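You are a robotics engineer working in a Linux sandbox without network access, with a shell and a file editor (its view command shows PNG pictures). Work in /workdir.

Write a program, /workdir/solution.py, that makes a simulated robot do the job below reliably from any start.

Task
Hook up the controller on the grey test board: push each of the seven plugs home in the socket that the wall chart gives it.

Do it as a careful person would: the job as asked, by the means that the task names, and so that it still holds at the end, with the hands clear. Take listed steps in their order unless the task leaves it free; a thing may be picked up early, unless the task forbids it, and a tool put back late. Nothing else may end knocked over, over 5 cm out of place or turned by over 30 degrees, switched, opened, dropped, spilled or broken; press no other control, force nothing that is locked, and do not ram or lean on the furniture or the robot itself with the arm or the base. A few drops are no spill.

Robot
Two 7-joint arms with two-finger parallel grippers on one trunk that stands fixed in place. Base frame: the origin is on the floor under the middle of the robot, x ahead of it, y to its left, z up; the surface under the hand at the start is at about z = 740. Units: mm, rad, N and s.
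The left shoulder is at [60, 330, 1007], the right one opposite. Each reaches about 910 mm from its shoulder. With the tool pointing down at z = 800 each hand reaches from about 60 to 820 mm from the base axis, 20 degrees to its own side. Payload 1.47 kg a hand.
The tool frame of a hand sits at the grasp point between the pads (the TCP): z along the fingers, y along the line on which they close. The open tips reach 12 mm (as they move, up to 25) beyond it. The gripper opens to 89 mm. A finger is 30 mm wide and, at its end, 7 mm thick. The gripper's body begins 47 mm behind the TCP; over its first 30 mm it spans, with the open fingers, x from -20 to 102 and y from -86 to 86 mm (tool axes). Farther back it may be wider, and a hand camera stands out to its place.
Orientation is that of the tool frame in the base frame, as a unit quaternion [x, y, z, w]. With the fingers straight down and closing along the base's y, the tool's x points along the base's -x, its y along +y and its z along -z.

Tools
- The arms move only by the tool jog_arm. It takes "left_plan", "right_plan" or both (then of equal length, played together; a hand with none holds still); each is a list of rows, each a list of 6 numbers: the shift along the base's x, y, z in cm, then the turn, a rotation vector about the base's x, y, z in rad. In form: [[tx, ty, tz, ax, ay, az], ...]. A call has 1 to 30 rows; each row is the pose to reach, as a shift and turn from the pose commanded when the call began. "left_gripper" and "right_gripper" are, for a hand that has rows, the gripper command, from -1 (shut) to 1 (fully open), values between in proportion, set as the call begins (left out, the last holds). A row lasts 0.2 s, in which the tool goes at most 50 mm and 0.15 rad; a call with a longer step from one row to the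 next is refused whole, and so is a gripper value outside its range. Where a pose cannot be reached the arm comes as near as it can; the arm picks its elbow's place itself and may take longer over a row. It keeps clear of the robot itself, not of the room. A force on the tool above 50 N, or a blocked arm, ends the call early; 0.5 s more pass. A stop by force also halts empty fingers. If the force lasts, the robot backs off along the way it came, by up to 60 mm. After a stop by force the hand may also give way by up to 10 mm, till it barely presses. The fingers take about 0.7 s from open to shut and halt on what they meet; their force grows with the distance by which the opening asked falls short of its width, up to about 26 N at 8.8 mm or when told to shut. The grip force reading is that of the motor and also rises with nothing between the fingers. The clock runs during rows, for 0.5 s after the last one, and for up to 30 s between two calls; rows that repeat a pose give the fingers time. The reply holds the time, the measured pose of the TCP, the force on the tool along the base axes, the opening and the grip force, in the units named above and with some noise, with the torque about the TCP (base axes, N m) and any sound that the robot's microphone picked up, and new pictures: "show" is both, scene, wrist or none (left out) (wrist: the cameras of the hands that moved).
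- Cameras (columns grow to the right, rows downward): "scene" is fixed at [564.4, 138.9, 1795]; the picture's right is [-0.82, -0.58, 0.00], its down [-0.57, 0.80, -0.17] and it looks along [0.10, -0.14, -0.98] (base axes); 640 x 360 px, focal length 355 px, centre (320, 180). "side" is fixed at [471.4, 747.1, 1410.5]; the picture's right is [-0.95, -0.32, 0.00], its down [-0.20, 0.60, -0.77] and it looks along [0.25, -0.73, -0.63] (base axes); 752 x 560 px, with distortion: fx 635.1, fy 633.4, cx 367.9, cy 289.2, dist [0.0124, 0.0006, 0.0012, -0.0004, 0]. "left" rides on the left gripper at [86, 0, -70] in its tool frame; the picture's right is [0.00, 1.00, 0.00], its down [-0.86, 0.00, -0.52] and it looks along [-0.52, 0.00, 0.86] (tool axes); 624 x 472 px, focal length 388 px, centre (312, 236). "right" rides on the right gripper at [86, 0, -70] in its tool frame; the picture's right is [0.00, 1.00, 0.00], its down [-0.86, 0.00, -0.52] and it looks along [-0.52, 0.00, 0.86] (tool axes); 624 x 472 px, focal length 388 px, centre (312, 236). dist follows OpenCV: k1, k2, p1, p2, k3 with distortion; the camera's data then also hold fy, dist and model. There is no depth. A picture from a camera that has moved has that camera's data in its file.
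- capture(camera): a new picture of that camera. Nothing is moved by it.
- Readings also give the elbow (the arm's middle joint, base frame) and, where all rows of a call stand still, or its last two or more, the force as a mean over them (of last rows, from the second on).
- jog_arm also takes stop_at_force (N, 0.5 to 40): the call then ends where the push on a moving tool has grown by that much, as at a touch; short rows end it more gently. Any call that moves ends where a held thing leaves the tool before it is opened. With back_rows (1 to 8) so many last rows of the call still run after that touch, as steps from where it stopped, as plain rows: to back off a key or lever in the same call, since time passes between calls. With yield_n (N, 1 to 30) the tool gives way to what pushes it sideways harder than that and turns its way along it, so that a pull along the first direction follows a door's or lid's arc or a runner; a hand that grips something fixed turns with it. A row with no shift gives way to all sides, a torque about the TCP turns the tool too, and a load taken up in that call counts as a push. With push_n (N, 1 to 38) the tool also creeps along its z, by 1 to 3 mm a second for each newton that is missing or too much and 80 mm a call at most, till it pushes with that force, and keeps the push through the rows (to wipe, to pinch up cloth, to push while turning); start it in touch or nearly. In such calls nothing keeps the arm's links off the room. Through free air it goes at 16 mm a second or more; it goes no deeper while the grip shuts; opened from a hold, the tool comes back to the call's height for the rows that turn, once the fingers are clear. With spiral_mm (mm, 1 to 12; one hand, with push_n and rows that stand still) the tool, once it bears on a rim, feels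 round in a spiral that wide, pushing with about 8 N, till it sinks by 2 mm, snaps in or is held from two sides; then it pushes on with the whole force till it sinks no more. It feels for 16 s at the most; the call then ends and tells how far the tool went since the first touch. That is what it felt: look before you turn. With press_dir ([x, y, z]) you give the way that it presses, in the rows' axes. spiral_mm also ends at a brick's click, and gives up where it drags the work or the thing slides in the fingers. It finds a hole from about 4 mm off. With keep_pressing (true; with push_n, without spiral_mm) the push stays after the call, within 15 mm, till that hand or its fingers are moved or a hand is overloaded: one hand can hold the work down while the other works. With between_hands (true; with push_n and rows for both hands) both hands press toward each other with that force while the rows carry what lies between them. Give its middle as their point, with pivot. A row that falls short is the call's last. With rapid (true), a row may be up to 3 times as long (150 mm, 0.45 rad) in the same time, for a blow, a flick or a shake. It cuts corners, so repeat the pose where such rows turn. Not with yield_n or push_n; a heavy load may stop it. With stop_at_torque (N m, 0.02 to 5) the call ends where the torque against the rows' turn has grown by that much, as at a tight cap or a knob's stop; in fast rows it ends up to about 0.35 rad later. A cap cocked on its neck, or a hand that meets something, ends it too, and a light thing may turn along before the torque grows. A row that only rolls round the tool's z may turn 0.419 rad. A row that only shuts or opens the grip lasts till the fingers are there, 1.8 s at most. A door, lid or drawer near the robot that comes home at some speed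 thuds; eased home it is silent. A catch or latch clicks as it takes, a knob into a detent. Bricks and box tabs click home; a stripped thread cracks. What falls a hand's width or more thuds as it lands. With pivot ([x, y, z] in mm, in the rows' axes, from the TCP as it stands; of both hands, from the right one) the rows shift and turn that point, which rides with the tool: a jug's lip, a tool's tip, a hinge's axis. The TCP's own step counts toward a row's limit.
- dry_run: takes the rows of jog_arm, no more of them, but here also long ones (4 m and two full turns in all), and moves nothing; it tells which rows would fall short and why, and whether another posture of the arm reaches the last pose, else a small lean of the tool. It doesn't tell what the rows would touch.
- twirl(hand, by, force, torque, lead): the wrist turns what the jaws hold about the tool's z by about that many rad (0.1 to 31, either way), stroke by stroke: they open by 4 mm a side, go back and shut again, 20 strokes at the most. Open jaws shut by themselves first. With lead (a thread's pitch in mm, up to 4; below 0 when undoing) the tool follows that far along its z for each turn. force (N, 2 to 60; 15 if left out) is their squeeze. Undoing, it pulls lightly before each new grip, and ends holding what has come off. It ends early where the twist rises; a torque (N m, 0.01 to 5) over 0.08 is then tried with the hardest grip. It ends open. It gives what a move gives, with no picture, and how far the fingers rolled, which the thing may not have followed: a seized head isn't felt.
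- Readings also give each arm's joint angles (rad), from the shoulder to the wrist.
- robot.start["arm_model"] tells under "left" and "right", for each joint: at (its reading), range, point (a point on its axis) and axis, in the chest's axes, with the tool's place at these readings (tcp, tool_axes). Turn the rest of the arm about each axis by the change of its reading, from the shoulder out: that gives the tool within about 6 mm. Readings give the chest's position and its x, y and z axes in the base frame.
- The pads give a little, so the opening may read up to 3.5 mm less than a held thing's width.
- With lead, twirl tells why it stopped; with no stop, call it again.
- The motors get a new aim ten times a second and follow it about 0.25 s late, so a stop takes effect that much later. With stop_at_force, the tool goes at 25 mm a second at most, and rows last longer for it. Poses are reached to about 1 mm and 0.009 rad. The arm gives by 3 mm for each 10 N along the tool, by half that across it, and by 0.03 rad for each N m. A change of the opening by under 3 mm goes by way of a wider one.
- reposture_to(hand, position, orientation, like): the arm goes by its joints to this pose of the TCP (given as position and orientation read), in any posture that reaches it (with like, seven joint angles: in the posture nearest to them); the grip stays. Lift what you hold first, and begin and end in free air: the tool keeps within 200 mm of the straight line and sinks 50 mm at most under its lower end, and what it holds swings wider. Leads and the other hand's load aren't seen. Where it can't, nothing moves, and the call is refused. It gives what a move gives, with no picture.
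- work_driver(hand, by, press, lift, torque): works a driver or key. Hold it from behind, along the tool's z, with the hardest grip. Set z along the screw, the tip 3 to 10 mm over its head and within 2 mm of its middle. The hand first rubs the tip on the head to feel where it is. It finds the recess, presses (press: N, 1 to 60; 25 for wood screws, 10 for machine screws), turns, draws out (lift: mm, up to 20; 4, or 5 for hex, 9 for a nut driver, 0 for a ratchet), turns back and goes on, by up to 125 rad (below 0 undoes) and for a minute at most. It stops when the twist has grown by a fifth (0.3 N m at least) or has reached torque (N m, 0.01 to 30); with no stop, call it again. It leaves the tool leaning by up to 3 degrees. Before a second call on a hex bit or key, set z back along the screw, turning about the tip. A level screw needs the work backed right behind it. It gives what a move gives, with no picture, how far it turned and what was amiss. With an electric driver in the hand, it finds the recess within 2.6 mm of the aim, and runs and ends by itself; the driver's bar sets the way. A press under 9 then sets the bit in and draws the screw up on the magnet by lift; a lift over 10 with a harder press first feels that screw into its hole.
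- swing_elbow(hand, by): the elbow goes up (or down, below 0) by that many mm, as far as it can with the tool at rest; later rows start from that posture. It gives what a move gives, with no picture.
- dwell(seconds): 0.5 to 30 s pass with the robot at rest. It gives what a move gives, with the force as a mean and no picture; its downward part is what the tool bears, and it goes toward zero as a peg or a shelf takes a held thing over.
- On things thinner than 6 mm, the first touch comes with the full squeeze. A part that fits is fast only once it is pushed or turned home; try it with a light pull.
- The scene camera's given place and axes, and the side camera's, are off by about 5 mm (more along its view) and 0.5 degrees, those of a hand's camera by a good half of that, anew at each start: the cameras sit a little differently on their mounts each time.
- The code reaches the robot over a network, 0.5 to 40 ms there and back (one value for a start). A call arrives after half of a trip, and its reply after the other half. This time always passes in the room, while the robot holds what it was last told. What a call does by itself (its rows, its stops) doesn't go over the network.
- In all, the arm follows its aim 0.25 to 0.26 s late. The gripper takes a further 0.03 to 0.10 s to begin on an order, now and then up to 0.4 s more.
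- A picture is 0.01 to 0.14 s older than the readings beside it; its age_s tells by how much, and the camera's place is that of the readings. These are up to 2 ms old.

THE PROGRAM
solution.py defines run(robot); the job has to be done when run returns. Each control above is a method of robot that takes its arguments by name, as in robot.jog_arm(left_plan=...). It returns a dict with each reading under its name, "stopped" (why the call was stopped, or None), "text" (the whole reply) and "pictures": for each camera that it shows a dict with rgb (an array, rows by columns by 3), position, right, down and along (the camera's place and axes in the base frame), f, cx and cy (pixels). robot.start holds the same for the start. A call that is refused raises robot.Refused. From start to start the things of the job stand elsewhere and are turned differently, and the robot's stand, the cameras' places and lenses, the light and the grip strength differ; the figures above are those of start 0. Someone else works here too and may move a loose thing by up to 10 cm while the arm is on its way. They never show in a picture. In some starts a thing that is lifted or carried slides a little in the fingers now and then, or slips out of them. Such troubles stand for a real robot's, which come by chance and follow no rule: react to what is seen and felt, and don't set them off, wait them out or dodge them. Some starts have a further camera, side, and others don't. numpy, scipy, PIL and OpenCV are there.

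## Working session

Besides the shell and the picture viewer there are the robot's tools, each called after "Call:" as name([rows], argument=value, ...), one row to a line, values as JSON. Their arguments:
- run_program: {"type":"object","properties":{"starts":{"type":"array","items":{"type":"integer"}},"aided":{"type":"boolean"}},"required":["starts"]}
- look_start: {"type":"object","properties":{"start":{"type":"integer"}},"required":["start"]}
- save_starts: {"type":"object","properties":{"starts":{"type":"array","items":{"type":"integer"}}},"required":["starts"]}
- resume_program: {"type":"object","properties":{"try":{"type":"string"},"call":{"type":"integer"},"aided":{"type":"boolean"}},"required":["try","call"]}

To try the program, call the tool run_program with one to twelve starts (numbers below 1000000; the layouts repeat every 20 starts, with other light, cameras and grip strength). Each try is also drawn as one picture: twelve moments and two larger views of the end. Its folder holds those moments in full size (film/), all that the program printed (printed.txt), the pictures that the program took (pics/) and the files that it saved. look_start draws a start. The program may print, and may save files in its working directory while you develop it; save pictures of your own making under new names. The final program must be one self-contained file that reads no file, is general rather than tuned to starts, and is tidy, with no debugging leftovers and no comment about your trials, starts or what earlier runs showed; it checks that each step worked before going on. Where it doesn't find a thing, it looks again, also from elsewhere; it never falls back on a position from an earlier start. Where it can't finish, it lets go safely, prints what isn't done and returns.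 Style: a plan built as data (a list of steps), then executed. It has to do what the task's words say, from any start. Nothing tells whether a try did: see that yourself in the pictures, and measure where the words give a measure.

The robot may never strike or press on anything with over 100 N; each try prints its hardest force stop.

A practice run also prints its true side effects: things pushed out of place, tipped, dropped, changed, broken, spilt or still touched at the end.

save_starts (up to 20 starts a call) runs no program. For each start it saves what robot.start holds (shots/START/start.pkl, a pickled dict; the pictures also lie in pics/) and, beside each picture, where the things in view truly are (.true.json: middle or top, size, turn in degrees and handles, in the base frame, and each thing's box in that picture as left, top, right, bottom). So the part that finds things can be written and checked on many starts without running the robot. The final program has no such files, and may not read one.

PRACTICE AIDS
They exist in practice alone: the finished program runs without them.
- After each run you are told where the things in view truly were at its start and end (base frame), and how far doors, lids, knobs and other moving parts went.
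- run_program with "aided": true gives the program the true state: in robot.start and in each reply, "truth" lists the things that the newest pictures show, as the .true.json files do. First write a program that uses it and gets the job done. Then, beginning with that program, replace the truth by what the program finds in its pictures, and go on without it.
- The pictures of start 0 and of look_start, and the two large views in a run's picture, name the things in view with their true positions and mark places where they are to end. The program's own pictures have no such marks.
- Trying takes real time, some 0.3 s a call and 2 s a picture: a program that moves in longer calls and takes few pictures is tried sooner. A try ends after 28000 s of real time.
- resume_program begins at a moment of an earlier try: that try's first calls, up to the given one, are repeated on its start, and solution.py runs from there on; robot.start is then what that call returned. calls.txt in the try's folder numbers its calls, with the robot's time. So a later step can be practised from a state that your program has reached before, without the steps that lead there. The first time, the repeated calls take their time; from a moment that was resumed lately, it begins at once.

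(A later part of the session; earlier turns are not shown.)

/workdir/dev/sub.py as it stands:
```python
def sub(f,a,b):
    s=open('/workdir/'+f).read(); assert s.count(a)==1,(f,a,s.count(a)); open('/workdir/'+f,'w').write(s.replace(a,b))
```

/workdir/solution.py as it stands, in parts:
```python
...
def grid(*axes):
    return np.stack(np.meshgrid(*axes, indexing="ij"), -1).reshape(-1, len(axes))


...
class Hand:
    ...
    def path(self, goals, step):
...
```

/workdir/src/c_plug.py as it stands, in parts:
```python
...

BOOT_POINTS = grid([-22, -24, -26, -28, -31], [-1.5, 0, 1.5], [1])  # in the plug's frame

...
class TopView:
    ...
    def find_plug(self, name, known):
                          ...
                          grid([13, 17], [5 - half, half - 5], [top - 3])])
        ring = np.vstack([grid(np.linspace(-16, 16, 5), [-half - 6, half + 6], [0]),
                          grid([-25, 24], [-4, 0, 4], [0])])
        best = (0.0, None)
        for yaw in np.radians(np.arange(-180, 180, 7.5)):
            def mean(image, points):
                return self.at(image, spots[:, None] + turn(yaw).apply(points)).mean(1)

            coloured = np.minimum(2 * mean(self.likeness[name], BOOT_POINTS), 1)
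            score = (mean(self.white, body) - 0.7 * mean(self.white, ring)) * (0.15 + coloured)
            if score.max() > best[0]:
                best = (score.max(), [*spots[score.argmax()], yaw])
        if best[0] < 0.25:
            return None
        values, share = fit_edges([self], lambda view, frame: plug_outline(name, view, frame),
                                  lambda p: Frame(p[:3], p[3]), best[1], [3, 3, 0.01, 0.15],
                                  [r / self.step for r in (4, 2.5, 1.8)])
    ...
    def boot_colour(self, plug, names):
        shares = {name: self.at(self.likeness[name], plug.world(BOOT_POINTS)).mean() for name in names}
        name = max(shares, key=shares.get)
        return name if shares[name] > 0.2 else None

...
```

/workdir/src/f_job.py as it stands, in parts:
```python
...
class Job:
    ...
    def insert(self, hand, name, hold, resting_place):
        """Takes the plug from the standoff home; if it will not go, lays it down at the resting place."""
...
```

View /tmp/m.png

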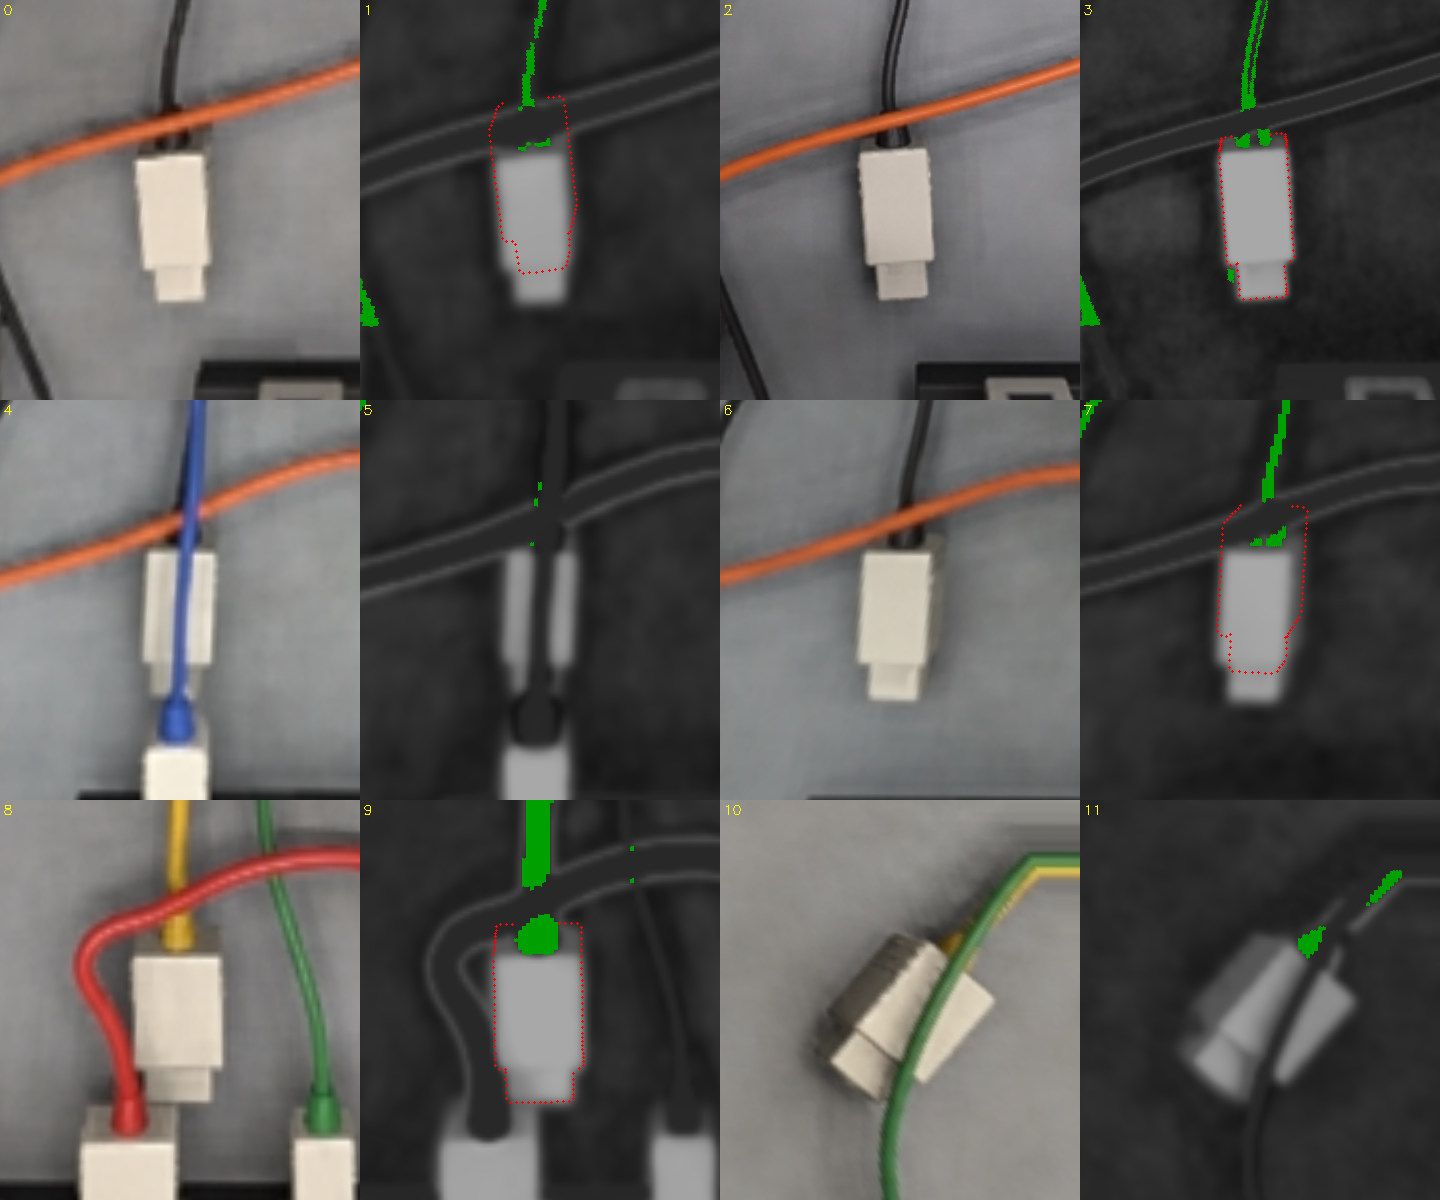

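```bash
cd /workdir && python - <<'EOF'
import sys,re; sys.path.insert(0,'dev')
from sub import sub
f='src/c_plug.py'
sub(f,"grid([-22, -24, -26, -28, -31], [-1.5, 0, 1.5], [1])","grid([-21, -23, -25, -27, -29, -32, -35, -38], [-1.5, 0, 1.5], [1])")
sub(f,"coloured = np.minimum(2 * mean(","coloured = np.minimum(3.5 * mean(")
sub(f,"shares[name] > 0.2 else","shares[name] > 0.17 else")
EOF
time python dev/t_find.py all '/workdir/runs/01[01]_*' > /tmp/tf.txt; wc -l /tmp/tf.txt; awk '{print $1,$2,$3,$5}' /tmp/tf.txt | sort | uniq -c | sort -rn | head -40; tail -3 /tmp/tf.txt; cat src/*.py dev/tail2.py > solution.py
```

```text
75 /tmp/tf.txt
     32 MISS survey 011_start28 black
      8 OFF survey 010_start2 black
      6 MISS close 011_start28 black
      5 OFF survey 011_start21 yellow
      5 MISS survey 010_start2 black
      3 MISS close 011_start21 black
      2 OFF survey 010_start2 blue
      2 OFF close 011_start36 black
      1 survey 1303 mean -0.25
      1 seat 1781 mean std
      1 close 119 mean -0.3
      1 OFF survey 011_start28 blue
      1 OFF survey 011_start28 black
      1 OFF survey 011_start22 yellow
      1 OFF survey 011_start21 blue
      1 OFF survey 010_start9 yellow
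      1 OFF close 011_start36 red
      1 OFF close 011_start22 green
      1 MISS survey 011_start22 yellow
      1 MISS survey 011_start21 yellow
survey 1303 mean [-0.41 -0.25  0.1 ] std [2.94 0.74 5.74] min [-74.3   -6.28 -64.52] max [ 10.19   7.76 179.99]
close 119 mean [-0.15 -0.3  -0.06] std [0.68 0.38 0.97] min [-1.51 -1.18 -5.83] max [4.99 0.7  3.8 ]
seat 1781 mean [-0.57] std [1.14] min [-4.72] max [6.65]
real	3m54.548s
user	6m51.286s
sys	0m15.548s
```

Call:
run_program(starts=[102,109,110,113,114,115,116,101,105,106,111,117], aided=true)

```text
start 102: the program ran to its end; ended at 349 s after 202 calls; force stops 0; side effects: none; picture: runs/012_start102/film.png
truly, at the start (base frame, mm): red lead middle [619.0, 244.0, 750.0]; red lead plug middle [574.0, 222.0, 751.0], turned -87.0 degrees; yellow lead middle [551.0, 226.0, 751.0]; yellow lead plug middle [606.0, 165.0, 751.0], turned -89.0 degrees; green lead middle [508.0, 196.0, 750.0]; green lead plug middle [602.0, 105.0, 750.0], turned -101.0 degrees; purple lead middle [493.0, -99.0, 750.0]; purple lead plug middle [566.0, 27.0, 750.0], turned -81.0 degrees; blue lead middle [564.0, -101.0, 751.0]; blue lead plug middle [624.0, 14.0, 750.0], turned -92.0 degrees; orange lead middle [571.0, -151.0, 752.0]; orange lead plug middle [572.0, -63.0, 750.0], turned -93.0 degrees; black lead middle [646.0, -155.0, 752.0]; black lead plug middle [592.0, -128.0, 750.0], turned -84.0 degrees; lithium cell middle [533.0, -377.0, 775.0], turned -90.0 degrees; lithium cell middle [599.0, -377.0, 775.0], turned -90.0 degrees
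truly, at the end (base frame, mm): red lead middle [654.0, 205.0, 754.0]; red lead plug middle [689.0, 132.0, 765.0], turned -90.0 degrees; yellow lead middle [598.0, 168.0, 755.0]; yellow lead plug middle [689.0, 86.0, 765.0], turned -90.0 degrees; green lead middle [554.0, 211.0, 755.0]; green lead plug middle [689.0, 178.0, 765.0], turned -90.0 degrees; purple lead middle [556.0, -97.0, 754.0]; purple lead plug middle [689.0, -6.0, 765.0], turned -90.0 degrees; blue lead middle [579.0, -144.0, 752.0]; blue lead plug middle [689.0, -98.0, 765.0], turned -90.0 degrees; orange lead middle [635.0, -87.0, 759.0]; orange lead plug middle [689.0, 40.0, 765.0], turned -90.0 degrees; black lead middle [675.0, -124.0, 755.0]; black lead plug middle [689.0, -52.0, 765.0], turned -90.0 degrees; yellow nut driver middle [558.0, 463.0, 809.0], turned -90.0 degrees; lithium cell middle [533.0, -377.0, 775.0], turned -90.0 degrees
p(entry=-11, along=-11, height=2.8, draw=np.int64(0)) [-149.82   46.73  -18.51]
    held 105 left gap 14.0 in_hand [-10.24   0.    22.4 ] tipz 3.1
    sight 107 [ 0.34 -0.03 -0.  ]
    push 112 True [15.9  0.8  0.1] snap  | [15.7  0.9  0. ]  
    survey 114 home ['gre', 'red', 'yel'] unl {} bla(-107,-169,6) blu(-76,-28,-1) ora(-127,-104,-5) pur(-133,-15,9)
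114 t=201.7 plug_in:black:6
    grip 120 Grip(entry=-11, along=-11, height=2.8, draw=np.int64(0)) [-106.72 -168.35    5.84]
    held 124 right gap 17.4 in_hand [-10.29   0.    22.32] tipz 3.0
    sight 126 [ 0.8  -0.86  0.  ]
    push 131 True [15.2  1.3  1. ] snap  | [14.9  1.2  0.7]  
    survey 133 home ['bla', 'gre', 'red', 'yel'] unl {} blu(-75,-28,2) ora(-126,-103,-3) pur(-132,-14,9)
133 t=236.3 set_aside:orange:[-112, -88, 0]
    grip 135 Grip(entry=-11, along=-11, height=2.8, draw=np.int64(0)) [-126.   -103.17   -2.91]
    held 139 right gap 13.7 in_hand [-9.83  0.   23.9 ] tipz 4.6
    survey 145 home ['bla', 'gre', 'red', 'yel'] unl {} blu(-76,-27,-1) ora(-112,-88,-1) pur(-132,-14,9)
145 t=254.9 plug_in:blue:7
    grip 147 Grip(entry=-11, along=-11, height=2.8, draw=np.int64(0)) [-75.91 -26.77  -1.67]
    held 151 right gap 14.0 in_hand [-10.38   0.    23.94] tipz 4.6
    sight 153 [ 0.62 -1.14  0.  ]
    push 158 True [15.1  0.1 -1.6] snap  | [15.   0.1 -1.7]  
    survey 160 home ['bla', 'blu', 'gre', 'red', 'yel'] unl {} ora(-112,-87,-2) pur(-132,-14,9)
160 t=281.0 plug_in:orange:4
    grip 166 Grip(entry=-11, along=-11, height=2.8, draw=np.int64(0)) [-112.94  -88.26   -0.68]
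    held 170 left gap 14.3 in_hand [-9.08  0.   21.72] tipz 2.4
    sight 172 [ 0.68 -0.23 -0.  ]
    push 177 True [15.3 -0.5 -0.1] snap  | [15.  -0.6 -0.4]  
    survey 179 home ['bla', 'blu', 'gre', 'ora', 'red', 'yel'] unl {} pur(-133,-15,9)
179 t=314.1 plug_in:purple:5
    grip 181 Grip(entry=-11, along=-11, height=2.8, draw=np.int64(0)) [-133.07  -14.45    9.06]
    held 185 left gap 14.2 in_hand [-10.3    0.    20.79] tipz 1.5
    sight 187 [-0.03 -0.28 -0.  ]
    push 192 True [15.6  0.6 -0.2] snap  | [15.4  0.7 -0.4]  
    survey 194 home ['bla', 'blu', 'gre', 'ora', 'pur', 'red', 'yel'] unl {} 
194 t=341.2 inspect:None
    seat blue -8.5
    seat yellow -9.3
    seat red -9.3
    seat black -9.8
    seat green -9.0
    seat orange -8.7
    seat purple -9.3
    survey 198 home ['bla', 'blu', 'gre', 'ora', 'pur', 'red', 'yel'] unl {} 
198 t=344.5 park:left
200 t=347.1 park:right
All seven plugs are home.
cpu 37

start 109: the program ran to its end; ended at 344 s after 198 calls; force stops 0; side effects: none; picture: runs/012_start109/film.png
truly, at the start (base frame, mm): red lead middle [619.0, 228.0, 749.0]; red lead plug middle [567.0, 201.0, 751.0], turned -81.0 degrees; yellow lead middle [547.0, 214.0, 751.0]; yellow lead plug middle [591.0, 144.0, 751.0], turned -87.0 degrees; green lead middle [498.0, 185.0, 750.0]; green lead plug middle [565.0, 75.0, 750.0], turned -96.0 degrees; purple lead middle [496.0, -100.0, 750.0]; purple lead plug middle [574.0, 18.0, 750.0], turned -88.0 degrees; blue lead middle [547.0, -129.0, 747.0]; blue lead plug middle [604.0, -16.0, 750.0], turned -81.0 degrees; orange lead middle [571.0, -166.0, 753.0]; orange lead plug middle [581.0, -96.0, 750.0], turned -95.0 degrees; black lead middle [649.0, -166.0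, 751.0]; black lead plug middle [602.0, -148.0, 750.0], turned -81.0 degrees; yellow nut driver middle [558.0, 463.0, 809.0], turned -90.0 degrees; long nut middle [423.0, 508.0, 747.0], turned -90.0 degrees
truly, at the end (base frame, mm): red lead middle [654.0, 207.0, 753.0]; red lead plug middle [689.0, 132.0, 765.0], turned -90.0 degrees; yellow lead middle [598.0, 168.0, 756.0]; yellow lead plug middle [689.0, 86.0, 765.0], turned -90.0 degrees; green lead middle [553.0, 213.0, 755.0]; green lead plug middle [689.0, 178.0, 765.0], turned -90.0 degrees; purple lead middle [556.0, -98.0, 754.0]; purple lead plug middle [689.0, -6.0, 765.0], turned -90.0 degrees; blue lead middle [578.0, -150.0, 751.0]; blue lead plug middle [689.0, -98.0, 765.0], turned -90.0 degrees; orange lead middle [636.0, -84.0, 760.0]; orange lead plug middle [689.0, 40.0, 765.0], turned -90.0 degrees; black lead middle [676.0, -119.0, 756.0]; black lead plug middle [689.0, -51.0, 765.0], turned -90.0 degrees; yellow nut driver middle [558.0, 463.0, 809.0], turned -90.0 degrees; lithium cell middle [533.0, -377.0, 775.0], turned -90.0 degrees
(entry=-11, along=-11, height=2.8, draw=np.int64(0)) [-133.97   34.49   -5.84]
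    held 93 left gap 14.1 in_hand [-11.08   0.    21.9 ] tipz 2.6
    sight 95 [ 0.49 -0.37 -0.  ]
    push 100 True [15.2  0.6 -0.3] snap  | [15.   0.7 -0.5]  
    survey 102 home ['gre', 'red', 'yel'] unl {} bla(-96,-189,9) blu(-95,-57,9) ora(-118,-137,-5) pur(-125,-23,2)
102 t=179.1 plug_in:black:6
    grip 108 Grip(entry=-11, along=-11, height=2.8, draw=np.int64(0)) [ -96.09 -188.51    9.52]
    held 112 right gap 17.2 in_hand [-10.79   0.    20.88] tipz 1.7
    sight 114 [ 1.21 -0.28  0.  ]
    push 119 True [14.5  0.1  1.4] snap  | [14.4  0.   1.3]  
    survey 121 home ['bla', 'gre', 'red', 'yel'] unl {} blu(-95,-57,9) ora(-117,-137,-5) pur(-125,-23,2)
121 t=213.4 set_aside:blue:[-125, -62, 0]
    grip 123 Grip(entry=-11, along=-11, height=2.8, draw=np.int64(0)) [-94.57 -56.64   9.27]
    held 127 right gap 14.1 in_hand [-10.48   0.    21.86] tipz 2.7
    survey 133 home ['bla', 'gre', 'red', 'yel'] unl {} blu(-124,-61,6) ora(-117,-137,-5) pur(-125,-23,3)
133 t=232.2 plug_in:orange:4
    grip 139 Grip(entry=-11, along=-11, height=2.8, draw=np.int64(0)) [-117.99 -137.25   -4.81]
    held 143 left gap 14.1 in_hand [-10.75   0.    20.89] tipz 1.6
    sight 145 [-0.48 -0.36 -0.  ]
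    push 150 True [16.2 -0.2  0.4] snap  | [15.9 -0.1  0.2]  
    survey 152 home ['bla', 'gre', 'ora', 'red', 'yel'] unl {} blu(-124,-60,6) pur(-125,-23,1)
152 t=266.8 plug_in:blue:7
    grip 158 Grip(entry=-11, along=-11, height=2.8, draw=np.int64(0)) [-124.2   -60.14    6.44]
    held 162 right gap 13.8 in_hand [-10.56   0.    22.04] tipz 2.8
    sight 164 [ 0.24 -0.81 -0.  ]
    push 169 True [15.3  0.3  1. ] snap  | [15.1  0.4  0.8]  
    survey 171 home ['bla', 'blu', 'gre', 'ora', 'red', 'yel'] unl {} pur(-125,-23,2)
171 t=300.8 plug_in:purple:5
    grip 173 Grip(entry=-11, along=-11, height=2.8, draw=np.int64(0)) [-124.62  -22.87    2.1 ]
    held 177 right gap 13.9 in_hand [-11.52   0.    22.48] tipz 3.3
    sight 179 [ 0.17 -0.47 -0.  ]
    push 184 True [16.3  0.   0.8] snap  | [16.   0.   0.6]  
    survey 186 home ['bla', 'blu', 'gre', 'ora', 'pur', 'red', 'yel'] unl {} 
186 t=327.4 inspect:None
    seat yellow -9.0
    seat red -9.2
    seat orange -8.7
    seat black -9.3
    seat blue -8.7
    seat purple -8.8
    seat green -9.0
    survey 194 home ['bla', 'blu', 'gre', 'ora', 'pur', 'red', 'yel'] unl {} 
194 t=337.7 park:left
196 t=341.8 park:right
All seven plugs are home.
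cpu 32

start 110: the program ran to its end; ended at 402 s after 248 calls; force stops 0; side effects: none; picture: runs/012_start110/film.png
truly, at the start (base frame, mm): red lead middle [626.0, 169.0, 749.0]; red lead plug middle [604.0, 124.0, 751.0], turned -91.0 degrees; yellow lead middle [549.0, 158.0, 751.0]; yellow lead plug middle [596.0, 76.0, 751.0], turned -98.0 degrees; green lead middle [512.0, 135.0, 750.0]; green lead plug middle [597.0, 31.0, 750.0], turned -96.0 degrees; purple lead middle [517.0, -145.0, 750.0]; purple lead plug middle [615.0, -26.0, 750.0], turned -82.0 degrees; blue lead middle [553.0, -171.0, 747.0]; blue lead plug middle [613.0, -60.0, 750.0], turned -88.0 degrees; orange lead middle [586.0, -209.0, 752.0]; orange lead plug middle [630.0, -148.0, 750.0], turned -98.0 degrees; black lead middle [649.0, -206.0, 752.0]; black lead plug middle [599.0, -195.0, 752.0], turned -89.0 degrees; yellow nut driver middle [558.0, 413.0, 809.0], turned -90.0 degrees; lithium cell middle [533.0, -427.0, 775.0], turned -90.0 degrees
truly, at the end (base frame, mm): red lead middle [652.0, 145.0, 752.0]; red lead plug middle [689.0, 82.0, 764.0], turned -90.0 degrees; yellow lead middle [598.0, 118.0, 755.0]; yellow lead plug middle [689.0, 36.0, 765.0], turned -90.0 degrees; green lead middle [553.0, 162.0, 754.0]; green lead plug middle [689.0, 128.0, 765.0], turned -90.0 degrees; purple lead middle [556.0, -147.0, 753.0]; purple lead plug middle [689.0, -56.0, 765.0], turned -90.0 degrees; blue lead middle [578.0, -197.0, 752.0]; blue lead plug middle [688.0, -148.0, 764.0], turned -89.0 degrees; orange lead middle [584.0, -218.0, 753.0]; orange lead plug middle [621.0, -143.0, 750.0], turned -81.0 degrees; black lead middle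 [672.0, -165.0, 758.0]; black lead plug middle [689.0, -101.0, 765.0], turned -90.0 degrees; yellow nut driver middle [558.0, 413.0, 809.0], turned -90.0 degrees; lithium cell middle [533.0, -427.0, 775.0], turned -90.0 degrees
-183, 110, 256)
    survey 192 home ['blu', 'gre', 'pur', 'red', 'yel'] unl {} bla(-111,-85,14) ora(-76,-132,-0)
    PLAN plug_in:orange:4 plug_in:black:6 inspect:None
192 t=322.8 plug_in:orange:4
    grip 194 Grip(entry=25, along=-11, height=6.5, draw=25) [ -76.79 -131.09    7.63]
plug_in: a finger met something beside the orange plug
197 t=332.4 let_go:right
    survey 201 home ['blu', 'gre', 'pur', 'red', 'yel'] unl {} bla(-110,-85,14) ora(-77,-132,7)
    PLAN plug_in:orange:4 plug_in:black:6 inspect:None
201 t=337.1 plug_in:orange:4
plug_in: the orange plug is not where it was
203 t=339.4 let_go:right
    survey 205 home ['blu', 'gre', 'pur', 'red', 'yel'] unl {} bla(-110,-85,14) ora(-77,-132,10)
    PLAN plug_in:orange:4 plug_in:black:6 inspect:None
205 t=341.7 plug_in:orange:4
plug_in: the orange plug is not where it was
207 t=344.2 let_go:right
209 t=346.5 search:(-183, 110, 256)
    survey 211 home ['blu', 'gre', 'pur', 'red', 'yel'] unl {} bla(-110,-85,15) ora(-77,-131,-2)
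    PLAN plug_in:orange:4 plug_in:black:6 inspect:None
211 t=348.7 plug_in:orange:4
plug_in: the orange plug is not where it was
213 t=351.8 let_go:right
    survey 215 home ['blu', 'gre', 'pur', 'red', 'yel'] unl {} bla(-110,-85,14) ora(-77,-131,-3)
    PLAN plug_in:orange:4 plug_in:black:6 inspect:None
215 t=354.0 plug_in:orange:4
plug_in: the orange plug is not where it was
217 t=356.6 let_go:right
219 t=359.6 search:(-183, 110, 256)
    survey 221 home ['blu', 'gre', 'pur', 'red', 'yel'] unl {} bla(-110,-85,14) ora(-77,-131,0)
    PLAN plug_in:orange:4 plug_in:black:6 inspect:None
221 t=362.4 plug_in:orange:4
plug_in: the orange plug is not where it was
223 t=365.5 let_go:right
    survey 225 home ['blu', 'gre', 'pur', 'red', 'yel'] unl {} bla(-110,-86,12) ora(-77,-131,-1)
    PLAN plug_in:black:6 inspect:None
225 t=367.8 plug_in:black:6
    grip 227 Grip(entry=-8, along=-8, height=6.5, draw=np.int64(0)) [-110.01  -84.7    14.71]
    held 231 right gap 17.2 in_hand [-8.27  0.   25.  ] tipz 5.7
    sight 233 [ 0.47 -0.19  0.  ]
    push 238 True [15.4 -0.4  0.1] snap  | [15.2 -0.6  0. ]  
    survey 240 home ['bla', 'blu', 'gre', 'pur', 'red', 'yel'] unl {} ora(-77,-133,8)
240 t=393.6 inspect:None
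    seat black -10.0
    seat blue -10.8
    seat red -10.5
    seat green -9.8
    seat purple -9.0
    seat yellow -9.7
    survey 244 home ['bla', 'blu', 'gre', 'pur', 'red', 'yel'] unl {} ora(-78,-133,5)
244 t=397.2 park:right
246 t=400.6 park:left
Not plugged in: orange
cpu 43

start 113: the program ran to its end; ended at 332 s after 198 calls; force stops 0; side effects: none; picture: runs/012_start113/film.png
truly, at the start (base frame, mm): red lead middle [635.0, 236.0, 749.0]; red lead plug middle [640.0, 206.0, 751.0], turned -85.0 degrees; yellow lead middle [565.0, 215.0, 751.0]; yellow lead plug middle [639.0, 152.0, 751.0], turned -95.0 degrees; green lead middle [504.0, 198.0, 750.0]; green lead plug middle [595.0, 103.0, 750.0], turned -105.0 degrees; purple lead middle [510.0, -97.0, 750.0]; purple lead plug middle [602.0, 22.0, 750.0], turned -83.0 degrees; blue lead middle [535.0, -126.0, 747.0]; blue lead plug middle [564.0, -13.0, 750.0], turned -90.0 degrees; orange lead middle [573.0, -156.0, 752.0]; orange lead plug middle [580.0, -71.0, 750.0], turned -87.0 degrees; black lead middle [648.0, -159.0, 751.0]; black lead plug middle [602.0, -132.0, 750.0], turned -82.0 degrees; lithium cell middle [533.0, -377.0, 775.0], turned -90.0 degrees; lithium cell middle [599.0, -377.0, 775.0], turned -90.0 degrees
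truly, at the end (base frame, mm): red lead middle [652.0, 190.0, 754.0]; red lead plug middle [689.0, 132.0, 765.0], turned -90.0 degrees; yellow lead middle [598.0, 168.0, 756.0]; yellow lead plug middle [689.0, 86.0, 765.0], turned -90.0 degrees; green lead middle [554.0, 211.0, 755.0]; green lead plug middle [689.0, 178.0, 765.0], turned -90.0 degrees; purple lead middle [555.0, -98.0, 754.0]; purple lead plug middle [689.0, -6.0, 765.0], turned -90.0 degrees; blue lead middle [578.0, -150.0, 751.0]; blue lead plug middle [689.0, -98.0, 765.0], turned -90.0 degrees; orange lead middle [635.0, -85.0, 759.0]; orange lead plug middle [689.0, 40.0, 765.0], turned -90.0 degrees; black lead middle [675.0, -120.0, 756.0]; black lead plug middle [689.0, -52.0, 765.0], turned -90.0 degrees; yellow nut driver middle [558.0, 463.0, 809.0], turned -90.0 degrees; lithium cell middle [533.0, -377.0, 775.0], turned -90.0 degrees
entry=-11, along=-11, height=2.8, draw=np.int64(0)) [-148.21   47.25  -21.86]
    held 93 left gap 13.8 in_hand [-11.22   0.    20.62] tipz 1.2
    sight 95 [-0.94  0.47 -0.  ]
    push 100 True [17.7  0.5  0.4] snap  | [17.6  0.7  0.3]  
    survey 102 home ['gre', 'red', 'yel'] unl {} bla(-94,-172,9) blu(-133,-54,1) ora(-117,-111,3) pur(-95,-18,8)
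102 t=175.1 plug_in:black:6
    grip 108 Grip(entry=-11, along=-11, height=2.8, draw=np.int64(0)) [ -95.86 -172.77    8.23]
    held 112 right gap 17.2 in_hand [-11.09   0.    22.52] tipz 3.1
    sight 114 [ 0.06  1.14 -0.  ]
    push 119 True [16.4 -0.2  0.8] snap  | [16.2 -0.2  0.6]  
    survey 121 home ['bla', 'gre', 'red', 'yel'] unl {} blu(-134,-54,1) ora(-118,-111,3) pur(-96,-19,8)
121 t=208.8 set_aside:purple:[-125, -12, 0]
    grip 123 Grip(entry=-11, along=-11, height=2.8, draw=np.int64(0)) [-96.02 -18.69   7.05]
    held 127 right gap 14.2 in_hand [-10.88   0.    22.09] tipz 2.7
    survey 133 home ['bla', 'gre', 'red', 'yel'] unl {} blu(-134,-54,-1) ora(-118,-111,4) pur(-123,-13,5)
133 t=227.2 plug_in:orange:4
    grip 139 Grip(entry=-11, along=-11, height=2.8, draw=np.int64(0)) [-116.73 -110.81    3.52]
    held 143 left gap 14.3 in_hand [-11.67   0.    22.77] tipz 3.3
    sight 145 [-0.59  0.69 -0.  ]
    push 150 True [16.5  0.3 -0.4] snap  | [16.3  0.4 -0.6]  
    survey 152 home ['bla', 'gre', 'ora', 'red', 'yel'] unl {} blu(-133,-53,0) pur(-123,-13,5)
152 t=259.0 plug_in:blue:7
    grip 158 Grip(entry=-11, along=-11, height=2.8, draw=np.int64(0)) [-134.15  -53.82    0.19]
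    held 162 right gap 13.9 in_hand [-10.83   0.    22.17] tipz 2.8
    sight 164 [ 0.63  1.57 -0.  ]
    push 169 True [14.9  0.1  0.1] snap  | [14.7  0.1 -0.1]  
    survey 171 home ['bla', 'blu', 'gre', 'ora', 'red', 'yel'] unl {} pur(-123,-13,7)
171 t=290.4 plug_in:purple:5
    grip 173 Grip(entry=-11, along=-11, height=2.8, draw=np.int64(0)) [-123.49  -13.42    6.56]
    held 177 right gap 14.0 in_hand [-11.87   0.    21.35] tipz 2.0
    sight 179 [ 0.14  1.09 -0.  ]
    push 184 True [14.9 -1.5  0.7] snap  | [14.7 -1.7  0.5]  
    survey 186 home ['bla', 'blu', 'gre', 'ora', 'pur', 'red', 'yel'] unl {} 
186 t=315.6 inspect:None
    seat green -9.5
    seat yellow -9.3
    seat black -10.0
    seat purple -9.5
    seat blue -9.5
    seat red -9.7
    seat orange -9.0
    survey 194 home ['bla', 'blu', 'gre', 'ora', 'pur', 'red', 'yel'] unl {} 
194 t=326.9 park:left
196 t=330.9 park:right
All seven plugs are home.
cpu 35

start 114: the program ran to its end; ended at 399 s after 220 calls; force stops 0; side effects: none; picture: runs/012_start114/film.png
truly, at the start (base frame, mm): red lead middle [620.0, 218.0, 749.0]; red lead plug middle [568.0, 178.0, 751.0], turned -87.0 degrees; yellow lead middle [558.0, 212.0, 751.0]; yellow lead plug middle [624.0, 149.0, 751.0], turned -94.0 degrees; green lead middle [491.0, 185.0, 750.0]; green lead plug middle [548.0, 70.0, 750.0], turned -99.0 degrees; purple lead middle [509.0, -90.0, 750.0]; purple lead plug middle [588.0, 37.0, 750.0], turned -89.0 degrees; blue lead middle [541.0, -123.0, 747.0]; blue lead plug middle [584.0, -17.0, 750.0], turned -92.0 degrees; orange lead middle [579.0, -142.0, 752.0]; orange lead plug middle [596.0, -50.0, 750.0], turned -91.0 degrees; black lead middle [647.0, -148.0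, 752.0]; black lead plug middle [598.0, -117.0, 750.0], turned -90.0 degrees; yellow nut driver middle [558.0, 463.0, 809.0], turned -90.0 degrees; lithium cell middle [533.0, -377.0, 775.0], turned -90.0 degrees
truly, at the end (base frame, mm): red lead middle [654.0, 205.0, 753.0]; red lead plug middle [689.0, 132.0, 765.0], turned -90.0 degrees; yellow lead middle [599.0, 166.0, 755.0]; yellow lead plug middle [689.0, 86.0, 765.0], turned -90.0 degrees; green lead middle [553.0, 213.0, 755.0]; green lead plug middle [689.0, 178.0, 765.0], turned -90.0 degrees; purple lead middle [555.0, -99.0, 755.0]; purple lead plug middle [689.0, -6.0, 765.0], turned -90.0 degrees; blue lead middle [578.0, -145.0, 751.0]; blue lead plug middle [689.0, -98.0, 765.0], turned -90.0 degrees; orange lead middle [636.0, -86.0, 760.0]; orange lead plug middle [689.0, 40.0, 765.0], turned -90.0 degrees; black lead middle [674.0, -123.0, 754.0]; black lead plug middle [689.0, -52.0, 765.0], turned -90.0 degrees; yellow nut driver middle [558.0, 463.0, 809.0], turned -90.0 degrees; lithium cell middle [533.0, -377.0, 775.0], turned -90.0 degrees
d(-134,129,-21) yel(-120,84,-29)
141 t=267.5 plug_in:purple:5
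    grip 143 Grip(entry=-11, along=-11, height=2.8, draw=np.int64(0)) [-110.63   -3.7     1.71]
    held 147 left gap 14.1 in_hand [-10.2    0.    22.98] tipz 3.7
    sight 149 [ 0.85 -0.07  0.  ]
    push 154 True [15.4 -0.2 -0.3] snap  | [15.3  0.  -0.4]  
    survey 156 home ['bla', 'blu', 'ora', 'pur'] unl {} gre(-151,29,-8) red(-134,129,-20) yel(-120,84,-29)
156 t=292.9 plug_in:red:2
    grip 158 Grip(entry=-11, along=-11, height=2.8, draw=np.int64(0)) [-133.43  129.36  -20.16]
    held 162 left gap 22.4 in_hand [-9.77  0.   21.72] tipz 3.4
    sight 164 [ 0.93 -0.02  0.  ]
    push 169 True [13.9 -0.6  0. ] snap  | [13.6 -0.6 -0.3]  
    survey 171 home ['bla', 'blu', 'ora', 'pur', 'red'] unl {} gre(-151,29,-8) yel(-121,84,-29)
171 t=320.3 plug_in:yellow:3
    grip 173 Grip(entry=-11, along=-11, height=2.8, draw=np.int64(0)) [-120.18   83.81  -28.3 ]
    held 177 left gap 22.1 in_hand [-10.98   0.    20.81] tipz 2.5
      STOP 178 stopped in row 10 (left hand): the held thing left the tool; the commanded pose is now the measured one
plug_in: the left hand did not get there (stopped in row 10 (left hand): the held thing left the tool; the commanded pose is now the measured one)
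178 t=333.1 let_go:left
    survey 182 home ['bla', 'blu', 'ora', 'pur', 'red'] unl {} gre(-151,29,-8) yel(-103,86,-21)
    PLAN plug_in:yellow:3 plug_in:green:1 inspect:None
182 t=337.5 plug_in:yellow:3
    grip 184 Grip(entry=-11, along=-11, height=2.8, draw=np.int64(0)) [-102.88   86.4   -20.4 ]
    held 188 left gap 22.1 in_hand [-10.14   0.    20.78] tipz 2.5
    sight 190 [ 0.07 -0.13 -0.  ]
    push 195 True [17.5 -0.6 -0.4] snap  | [17.4 -0.4 -0.6]  
    survey 197 home ['bla', 'blu', 'ora', 'pur', 'red', 'yel'] unl {} gre(-151,29,-9)
197 t=363.9 plug_in:green:1
    grip 199 Grip(entry=-11, along=-11, height=2.8, draw=np.int64(0)) [-150.6    28.69   -8.46]
    held 203 left gap 13.8 in_hand [-10.74   0.    21.82] tipz 2.5
    sight 205 [ 0.86 -0.24  0.  ]
    push 210 True [14.7 -0.1  0.4] snap  | [14.6  0.1  0.3]  
    survey 212 home ['bla', 'blu', 'gre', 'ora', 'pur', 'red', 'yel'] unl {} 
212 t=390.6 inspect:None
    seat red -9.2
    seat black -10.0
    seat yellow -9.2
    seat orange -9.0
    seat purple -9.2
    seat green -9.2
    seat blue -9.0
    survey 216 home ['bla', 'blu', 'gre', 'ora', 'pur', 'red', 'yel'] unl {} 
216 t=394.1 park:left
218 t=397.6 park:right
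All seven plugs are home.
cpu 37

start 115: the program ran to its end; ended at 346 s after 205 calls; force stops 0; side effects: none; picture: runs/012_start115/film.png
truly, at the start (base frame, mm): red lead middle [622.0, 273.0, 749.0]; red lead plug middle [582.0, 237.0, 751.0], turned -88.0 degrees; yellow lead middle [561.0, 247.0, 751.0]; yellow lead plug middle [623.0, 170.0, 751.0], turned -87.0 degrees; green lead middle [482.0, 247.0, 749.0]; green lead plug middle [545.0, 153.0, 750.0], turned -90.0 degrees; purple lead middle [518.0, -46.0, 750.0]; purple lead plug middle [621.0, 66.0, 750.0], turned -85.0 degrees; blue lead middle [533.0, -83.0, 747.0]; blue lead plug middle [563.0, 31.0, 750.0], turned -86.0 degrees; orange lead middle [571.0, -101.0, 752.0]; orange lead plug middle [573.0, -24.0, 750.0], turned -101.0 degrees; black lead middle [645.0, -104.0, 752.0]; black lead plug middle [587.0, -74.0, 750.0], turned -86.0 degrees; lithium cell middle [533.0, -327.0, 775.0], turned -90.0 degrees; lithium cell middle [599.0, -327.0, 775.0], turned -90.0 degrees
truly, at the end (base frame, mm): red lead middle [653.0, 249.0, 755.0]; red lead plug middle [689.0, 182.0, 766.0], turned -89.0 degrees; yellow lead middle [598.0, 219.0, 756.0]; yellow lead plug middle [689.0, 136.0, 765.0], turned -90.0 degrees; green lead middle [554.0, 261.0, 756.0]; green lead plug middle [689.0, 228.0, 765.0], turned -90.0 degrees; purple lead middle [555.0, -47.0, 754.0]; purple lead plug middle [689.0, 44.0, 765.0], turned -90.0 degrees; blue lead middle [578.0, -101.0, 751.0]; blue lead plug middle [689.0, -48.0, 765.0], turned -90.0 degrees; orange lead middle [634.0, -37.0, 760.0]; orange lead plug middle [689.0, 90.0, 765.0], turned -90.0 degrees; black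 lead middle [675.0, -78.0, 756.0]; black lead plug middle [689.0, -2.0, 765.0], turned -90.0 degrees; lithium cell middle [533.0, -327.0, 775.0], turned -90.0 degrees; lithium cell middle [533.0, -391.0, 775.0], turned -90.0 degrees
3 Grip(entry=-11, along=-11, height=2.8, draw=np.int64(0)) [-148.06   91.64  -21.94]
    held 107 left gap 22.3 in_hand [-10.78   0.    20.86] tipz 2.6
    sight 109 [ 0.53  0.79 -0.  ]
    push 114 True [15.1  0.3  1.2] snap  | [14.9  0.4  0.9]  
    survey 116 home ['gre', 'red', 'yel'] unl {} bla(-110,-164,5) blu(-135,-60,3) ora(-125,-115,-11) pur(-77,-25,6)
116 t=198.8 plug_in:black:6
    grip 118 Grip(entry=-11, along=-11, height=2.8, draw=np.int64(0)) [-109.89 -163.74    4.26]
    held 122 left gap 17.0 in_hand [-10.14   0.    23.42] tipz 4.2
    sight 124 [1.18 0.33 0.  ]
    push 129 True [14.5 -0.3 -1.5] snap  | [14.2 -0.4 -1.8]  
    survey 131 home ['bla', 'gre', 'red', 'yel'] unl {} blu(-134,-60,2) ora(-124,-115,-11) pur(-77,-25,5)
131 t=226.3 set_aside:purple:[-125, -12, 0]
    grip 133 Grip(entry=-11, along=-11, height=2.8, draw=np.int64(0)) [-77.   -24.24   5.47]
    held 137 left gap 14.1 in_hand [-10.39   0.    21.62] tipz 2.4
    survey 143 home ['bla', 'gre', 'red', 'yel'] unl {} blu(-134,-60,3) ora(-124,-115,-11) pur(-123,-13,8)
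143 t=244.9 plug_in:orange:4
    grip 145 Grip(entry=-11, along=-11, height=2.8, draw=np.int64(0)) [-124.19 -114.39  -10.86]
    held 149 left gap 14.0 in_hand [-11.27   0.    21.79] tipz 2.6
    sight 151 [1.22 0.76 0.  ]
    push 156 True [15.7  0.4  1.5] snap  | [15.3  0.4  1.2]  
    survey 158 home ['bla', 'gre', 'ora', 'red', 'yel'] unl {} blu(-135,-60,4) pur(-123,-13,8)
158 t=271.7 plug_in:blue:7
    grip 164 Grip(entry=-11, along=-11, height=2.8, draw=np.int64(0)) [-135.58  -59.28    4.03]
    held 168 right gap 14.3 in_hand [-12.01   0.    22.  ] tipz 2.7
    sight 170 [0.52 0.57 0.  ]
    push 175 True [15.2  0.3  1.5] snap  | [15.1  0.1  1.3]  
    survey 177 home ['bla', 'blu', 'gre', 'ora', 'red', 'yel'] unl {} pur(-124,-12,10)
177 t=303.9 plug_in:purple:5
    grip 183 Grip(entry=-11, along=-11, height=2.8, draw=np.int64(0)) [-122.82  -12.5    10.16]
    held 187 left gap 14.0 in_hand [-9.79  0.   21.55] tipz 2.4
    sight 189 [ 0.13  0.86 -0.  ]
    push 194 True [14.6  0.3  1. ] snap  | [14.2  0.3  0.6]  
    survey 196 home ['bla', 'blu', 'gre', 'ora', 'pur', 'red', 'yel'] unl {} 
196 t=336.8 inspect:None
    seat green -9.5
    seat orange -8.7
    seat yellow -9.2
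    seat black -9.5
    seat red -8.7
    seat purple -9.2
    seat blue -8.5
    survey 200 home ['bla', 'blu', 'gre', 'ora', 'pur', 'red', 'yel'] unl {} 
200 t=339.8 park:left
202 t=343.8 park:right
All seven plugs are home.
cpu 37

start 116: the program ran to its end; ended at 473 s after 281 calls; force stops 0; side effects: none; picture: runs/012_start116/film.png
truly, at the start (base frame, mm): red lead middle [622.0, 269.0, 749.0]; red lead plug middle [584.0, 229.0, 751.0], turned -87.0 degrees; yellow lead middle [551.0, 260.0, 751.0]; yellow lead plug middle [602.0, 183.0, 751.0], turned -96.0 degrees; green lead middle [515.0, 237.0, 750.0]; green lead plug middle [608.0, 139.0, 750.0], turned -97.0 degrees; purple lead middle [525.0, -41.0, 750.0]; purple lead plug middle [626.0, 77.0, 750.0], turned -90.0 degrees; blue lead middle [533.0, -82.0, 748.0]; blue lead plug middle [565.0, 27.0, 750.0], turned -81.0 degrees; orange lead middle [589.0, -86.0, 752.0]; orange lead plug middle [623.0, 3.0, 750.0], turned -96.0 degrees; black lead middle [647.0, -106.0, 752.0]; black lead plug middle [600.0, -86.0, 750.0], turned -87.0 degrees; lithium cell middle [533.0, -327.0, 775.0], turned -90.0 degrees; lithium cell middle [599.0, -327.0, 775.0], turned -90.0 degrees
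truly, at the end (base frame, mm): red lead middle [653.0, 249.0, 754.0]; red lead plug middle [689.0, 182.0, 765.0], turned -90.0 degrees; yellow lead middle [546.0, 283.0, 755.0]; yellow lead plug middle [587.0, 205.0, 751.0], turned -105.0 degrees; green lead middle [555.0, 259.0, 757.0]; green lead plug middle [688.0, 228.0, 766.0], turned -90.0 degrees; purple lead middle [555.0, -50.0, 754.0]; purple lead plug middle [689.0, 44.0, 765.0], turned -90.0 degrees; blue lead middle [579.0, -95.0, 751.0]; blue lead plug middle [689.0, -48.0, 765.0], turned -90.0 degrees; orange lead middle [636.0, -36.0, 758.0]; orange lead plug middle [689.0, 90.0, 765.0], turned -90.0 degrees; black lead middle [675.0, -70.0, 757.0]; black lead plug middle [689.0, -2.0, 765.0], turned -90.0 degrees; lithium cell middle [533.0, -327.0, 775.0], turned -90.0 degrees; lithium cell middle [533.0, -391.0, 775.0], turned -90.0 degrees
8,119,-22)
221 t=386.9 plug_in:yellow:3
plug_in: the yellow plug is not where it was
223 t=389.4 let_go:left
    survey 225 home ['bla', 'blu', 'ora', 'pur', 'red'] unl {} gre(-67,156,22) yel(-158,118,-21)
    PLAN plug_in:yellow:3 plug_in:green:1 inspect:None
225 t=391.7 plug_in:yellow:3
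plug_in: the yellow plug is not where it was
227 t=394.6 let_go:left
    survey 229 home ['bla', 'blu', 'ora', 'pur', 'red'] unl {} gre(-67,156,23) yel(-158,118,-22)
    PLAN plug_in:yellow:3 plug_in:green:1 inspect:None
229 t=396.7 plug_in:yellow:3
plug_in: the yellow plug is not where it was
231 t=399.6 let_go:left
    survey 233 home ['bla', 'blu', 'ora', 'pur', 'red'] unl {} gre(-66,157,24) yel(-158,118,-21)
    PLAN plug_in:yellow:3 plug_in:green:1 inspect:None
233 t=401.8 plug_in:yellow:3
plug_in: the yellow plug is not where it was
235 t=404.6 let_go:left
    survey 237 home ['bla', 'blu', 'ora', 'pur', 'red'] unl {} gre(-67,156,22) yel(-158,118,-22)
    PLAN plug_in:yellow:3 plug_in:green:1 inspect:None
237 t=406.9 plug_in:yellow:3
plug_in: the yellow plug is not where it was
239 t=409.7 let_go:left
    survey 241 home ['bla', 'blu', 'ora', 'pur', 'red'] unl {} gre(-68,156,23) yel(-158,118,-22)
    PLAN plug_in:yellow:3 plug_in:green:1 inspect:None
241 t=411.9 plug_in:yellow:3
plug_in: the yellow plug is not where it was
243 t=414.8 let_go:left
    survey 245 home ['bla', 'blu', 'ora', 'pur', 'red'] unl {} gre(-67,156,22) yel(-158,118,-22)
    PLAN plug_in:green:1 inspect:None
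245 t=417.1 plug_in:green:1
    grip 247 Grip(entry=15, along=-11, height=6.5, draw=15) [-65.47 156.26  24.97]
    held 252 left gap 14.1 in_hand [-10.96   0.    25.97] tipz 6.9
    survey 258 home ['bla', 'blu', 'ora', 'pur', 'red'] unl {} gre(-53,161,25) yel(-148,112,-23)
    PLAN plug_in:green:1 inspect:None
258 t=437.4 plug_in:green:1
    grip 260 Grip(entry=-8, along=-8, height=6.5, draw=np.int64(0)) [-51.81 161.48  25.64]
    held 264 left gap 13.6 in_hand [-7.8  0.  25.4] tipz 6.3
    sight 266 [ 1.82 -0.61  0.  ]
    push 271 True [14.6  0.4  1.3] snap  | [14.3  0.3  1.2]  
    survey 273 home ['bla', 'blu', 'gre', 'ora', 'pur', 'red'] unl {} yel(-111,115,-13)
    PLAN inspect:None
273 t=463.6 inspect:None
    seat black -9.8
    seat purple -9.2
    seat blue -8.7
    seat orange -8.8
    seat red -9.5
    seat green -9.3
    survey 277 home ['bla', 'blu', 'gre', 'ora', 'pur', 'red'] unl {} yel(-111,115,-14)
277 t=466.8 park:left
279 t=471.0 park:right
Not plugged in: yellow
cpu 64

start 101: the program ran to its end; ended at 325 s after 190 calls; force stops 0; side effects: none; picture: runs/012_start101/film.png
truly, at the start (base frame, mm): red lead middle [627.0, 236.0, 749.0]; red lead plug middle [613.0, 215.0, 751.0], turned -79.0 degrees; yellow lead middle [562.0, 210.0, 751.0]; yellow lead plug middle [630.0, 143.0, 751.0], turned -92.0 degrees; green lead middle [521.0, 184.0, 750.0]; green lead plug middle [614.0, 80.0, 750.0], turned -101.0 degrees; purple lead middle [509.0, -96.0, 750.0]; purple lead plug middle [598.0, 31.0, 750.0], turned -78.0 degrees; blue lead middle [539.0, -128.0, 747.0]; blue lead plug middle [582.0, -16.0, 750.0], turned -79.0 degrees; orange lead middle [586.0, -139.0, 752.0]; orange lead plug middle [616.0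, -54.0, 750.0], turned -100.0 degrees; black lead middle [664.0, -161.0, 751.0]; black lead plug middle [660.0, -129.0, 750.0], turned -86.0 degrees; yellow nut driver middle [558.0, 463.0, 809.0], turned -90.0 degrees; lithium cell middle [533.0, -377.0, 775.0], turned -90.0 degrees
truly, at the end (base frame, mm): red lead middle [652.0, 191.0, 754.0]; red lead plug middle [689.0, 132.0, 765.0], turned -90.0 degrees; yellow lead middle [598.0, 169.0, 756.0]; yellow lead plug middle [689.0, 86.0, 765.0], turned -90.0 degrees; green lead middle [554.0, 211.0, 755.0]; green lead plug middle [689.0, 178.0, 765.0], turned -90.0 degrees; purple lead middle [556.0, -98.0, 754.0]; purple lead plug middle [689.0, -6.0, 765.0], turned -90.0 degrees; blue lead middle [579.0, -142.0, 751.0]; blue lead plug middle [689.0, -98.0, 765.0], turned -90.0 degrees; orange lead middle [635.0, -86.0, 764.0]; orange lead plug middle [689.0, 40.0, 766.0], turned -90.0 degrees; black lead middle [674.0, -110.0, 755.0]; black lead plug middle [689.0, -52.0, 765.0], turned -90.0 degrees; yellow nut driver middle [558.0, 463.0, 809.0], turned -90.0 degrees; lithium cell middle [533.0, -377.0, 775.0], turned -90.0 degrees
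sight 95 [ 0.09  0.44 -0.  ]
    push 100 True [15.4 -0.4  0.4] snap  | [15.2 -0.2  0.2]  
    survey 102 home ['gre', 'red', 'yel'] unl {} bla(-38,-169,3) blu(-116,-56,11) ora(-82,-93,-10) pur(-100,-8,12)
102 t=177.3 set_aside:orange:[-125, -175, 0]
    grip 104 Grip(entry=-11, along=-11, height=2.8, draw=np.int64(0)) [-80.4  -92.98  -9.51]
    held 108 left gap 14.5 in_hand [-11.16   0.    22.17] tipz 3.0
    survey 114 home ['gre', 'red', 'yel'] unl {} bla(-35,-169,6) blu(-115,-56,14) ora(-125,-171,-19) pur(-99,-8,12)
    PLAN plug_in:black:6 plug_in:blue:7 plug_in:purple:5 plug_in:orange:4 inspect:None
114 t=198.5 plug_in:black:6
    grip 120 Grip(entry=-11, along=-11, height=6.5, draw=np.int64(0)) [ -36.84 -169.35    6.23]
    held 124 right gap 17.2 in_hand [-10.99   0.    26.21] tipz 6.8
    sight 126 [0.36 1.05 0.  ]
    push 131 True [15.9  0.4 -0.1] snap  | [15.6  0.3 -0.4]  
    survey 133 home ['bla', 'gre', 'red', 'yel'] unl {} blu(-117,-57,15) ora(-128,-166,-16) pur(-101,-9,13)
133 t=231.9 plug_in:blue:7
    grip 135 Grip(entry=-11, along=-11, height=2.8, draw=np.int64(0)) [-117.35  -57.02   15.19]
    held 139 right gap 14.0 in_hand [-10.68   0.    22.2 ] tipz 2.8
    sight 141 [-0.82  0.9  -0.  ]
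    push 146 True [14.9 -0.1  0.7] snap  | [14.8 -0.2  0.6]  
    survey 148 home ['bla', 'blu', 'gre', 'red', 'yel'] unl {} ora(-95,-159,-26) pur(-101,-9,12)
    PLAN plug_in:purple:5 plug_in:orange:4 inspect:None
148 t=258.6 plug_in:purple:5
    grip 150 Grip(entry=-11, along=-11, height=2.8, draw=np.int64(0)) [-100.71   -8.84   12.3 ]
    held 154 right gap 13.8 in_hand [-10.58   0.    22.23] tipz 2.9
    sight 156 [0.74 1.14 0.  ]
    push 161 True [14.9  0.2 -0.4] snap  | [14.8  0.2 -0.5]  
    survey 163 home ['bla', 'blu', 'gre', 'pur', 'red', 'yel'] unl {} ora(-95,-159,-27)
163 t=284.1 plug_in:orange:4
    grip 169 Grip(entry=-8, along=-8, height=6.5, draw=np.int64(0)) [ -94.12 -157.8   -27.58]
    held 173 left gap 14.2 in_hand [-8.    0.   26.21] tipz 7.0
    sight 175 [1.   0.37 0.  ]
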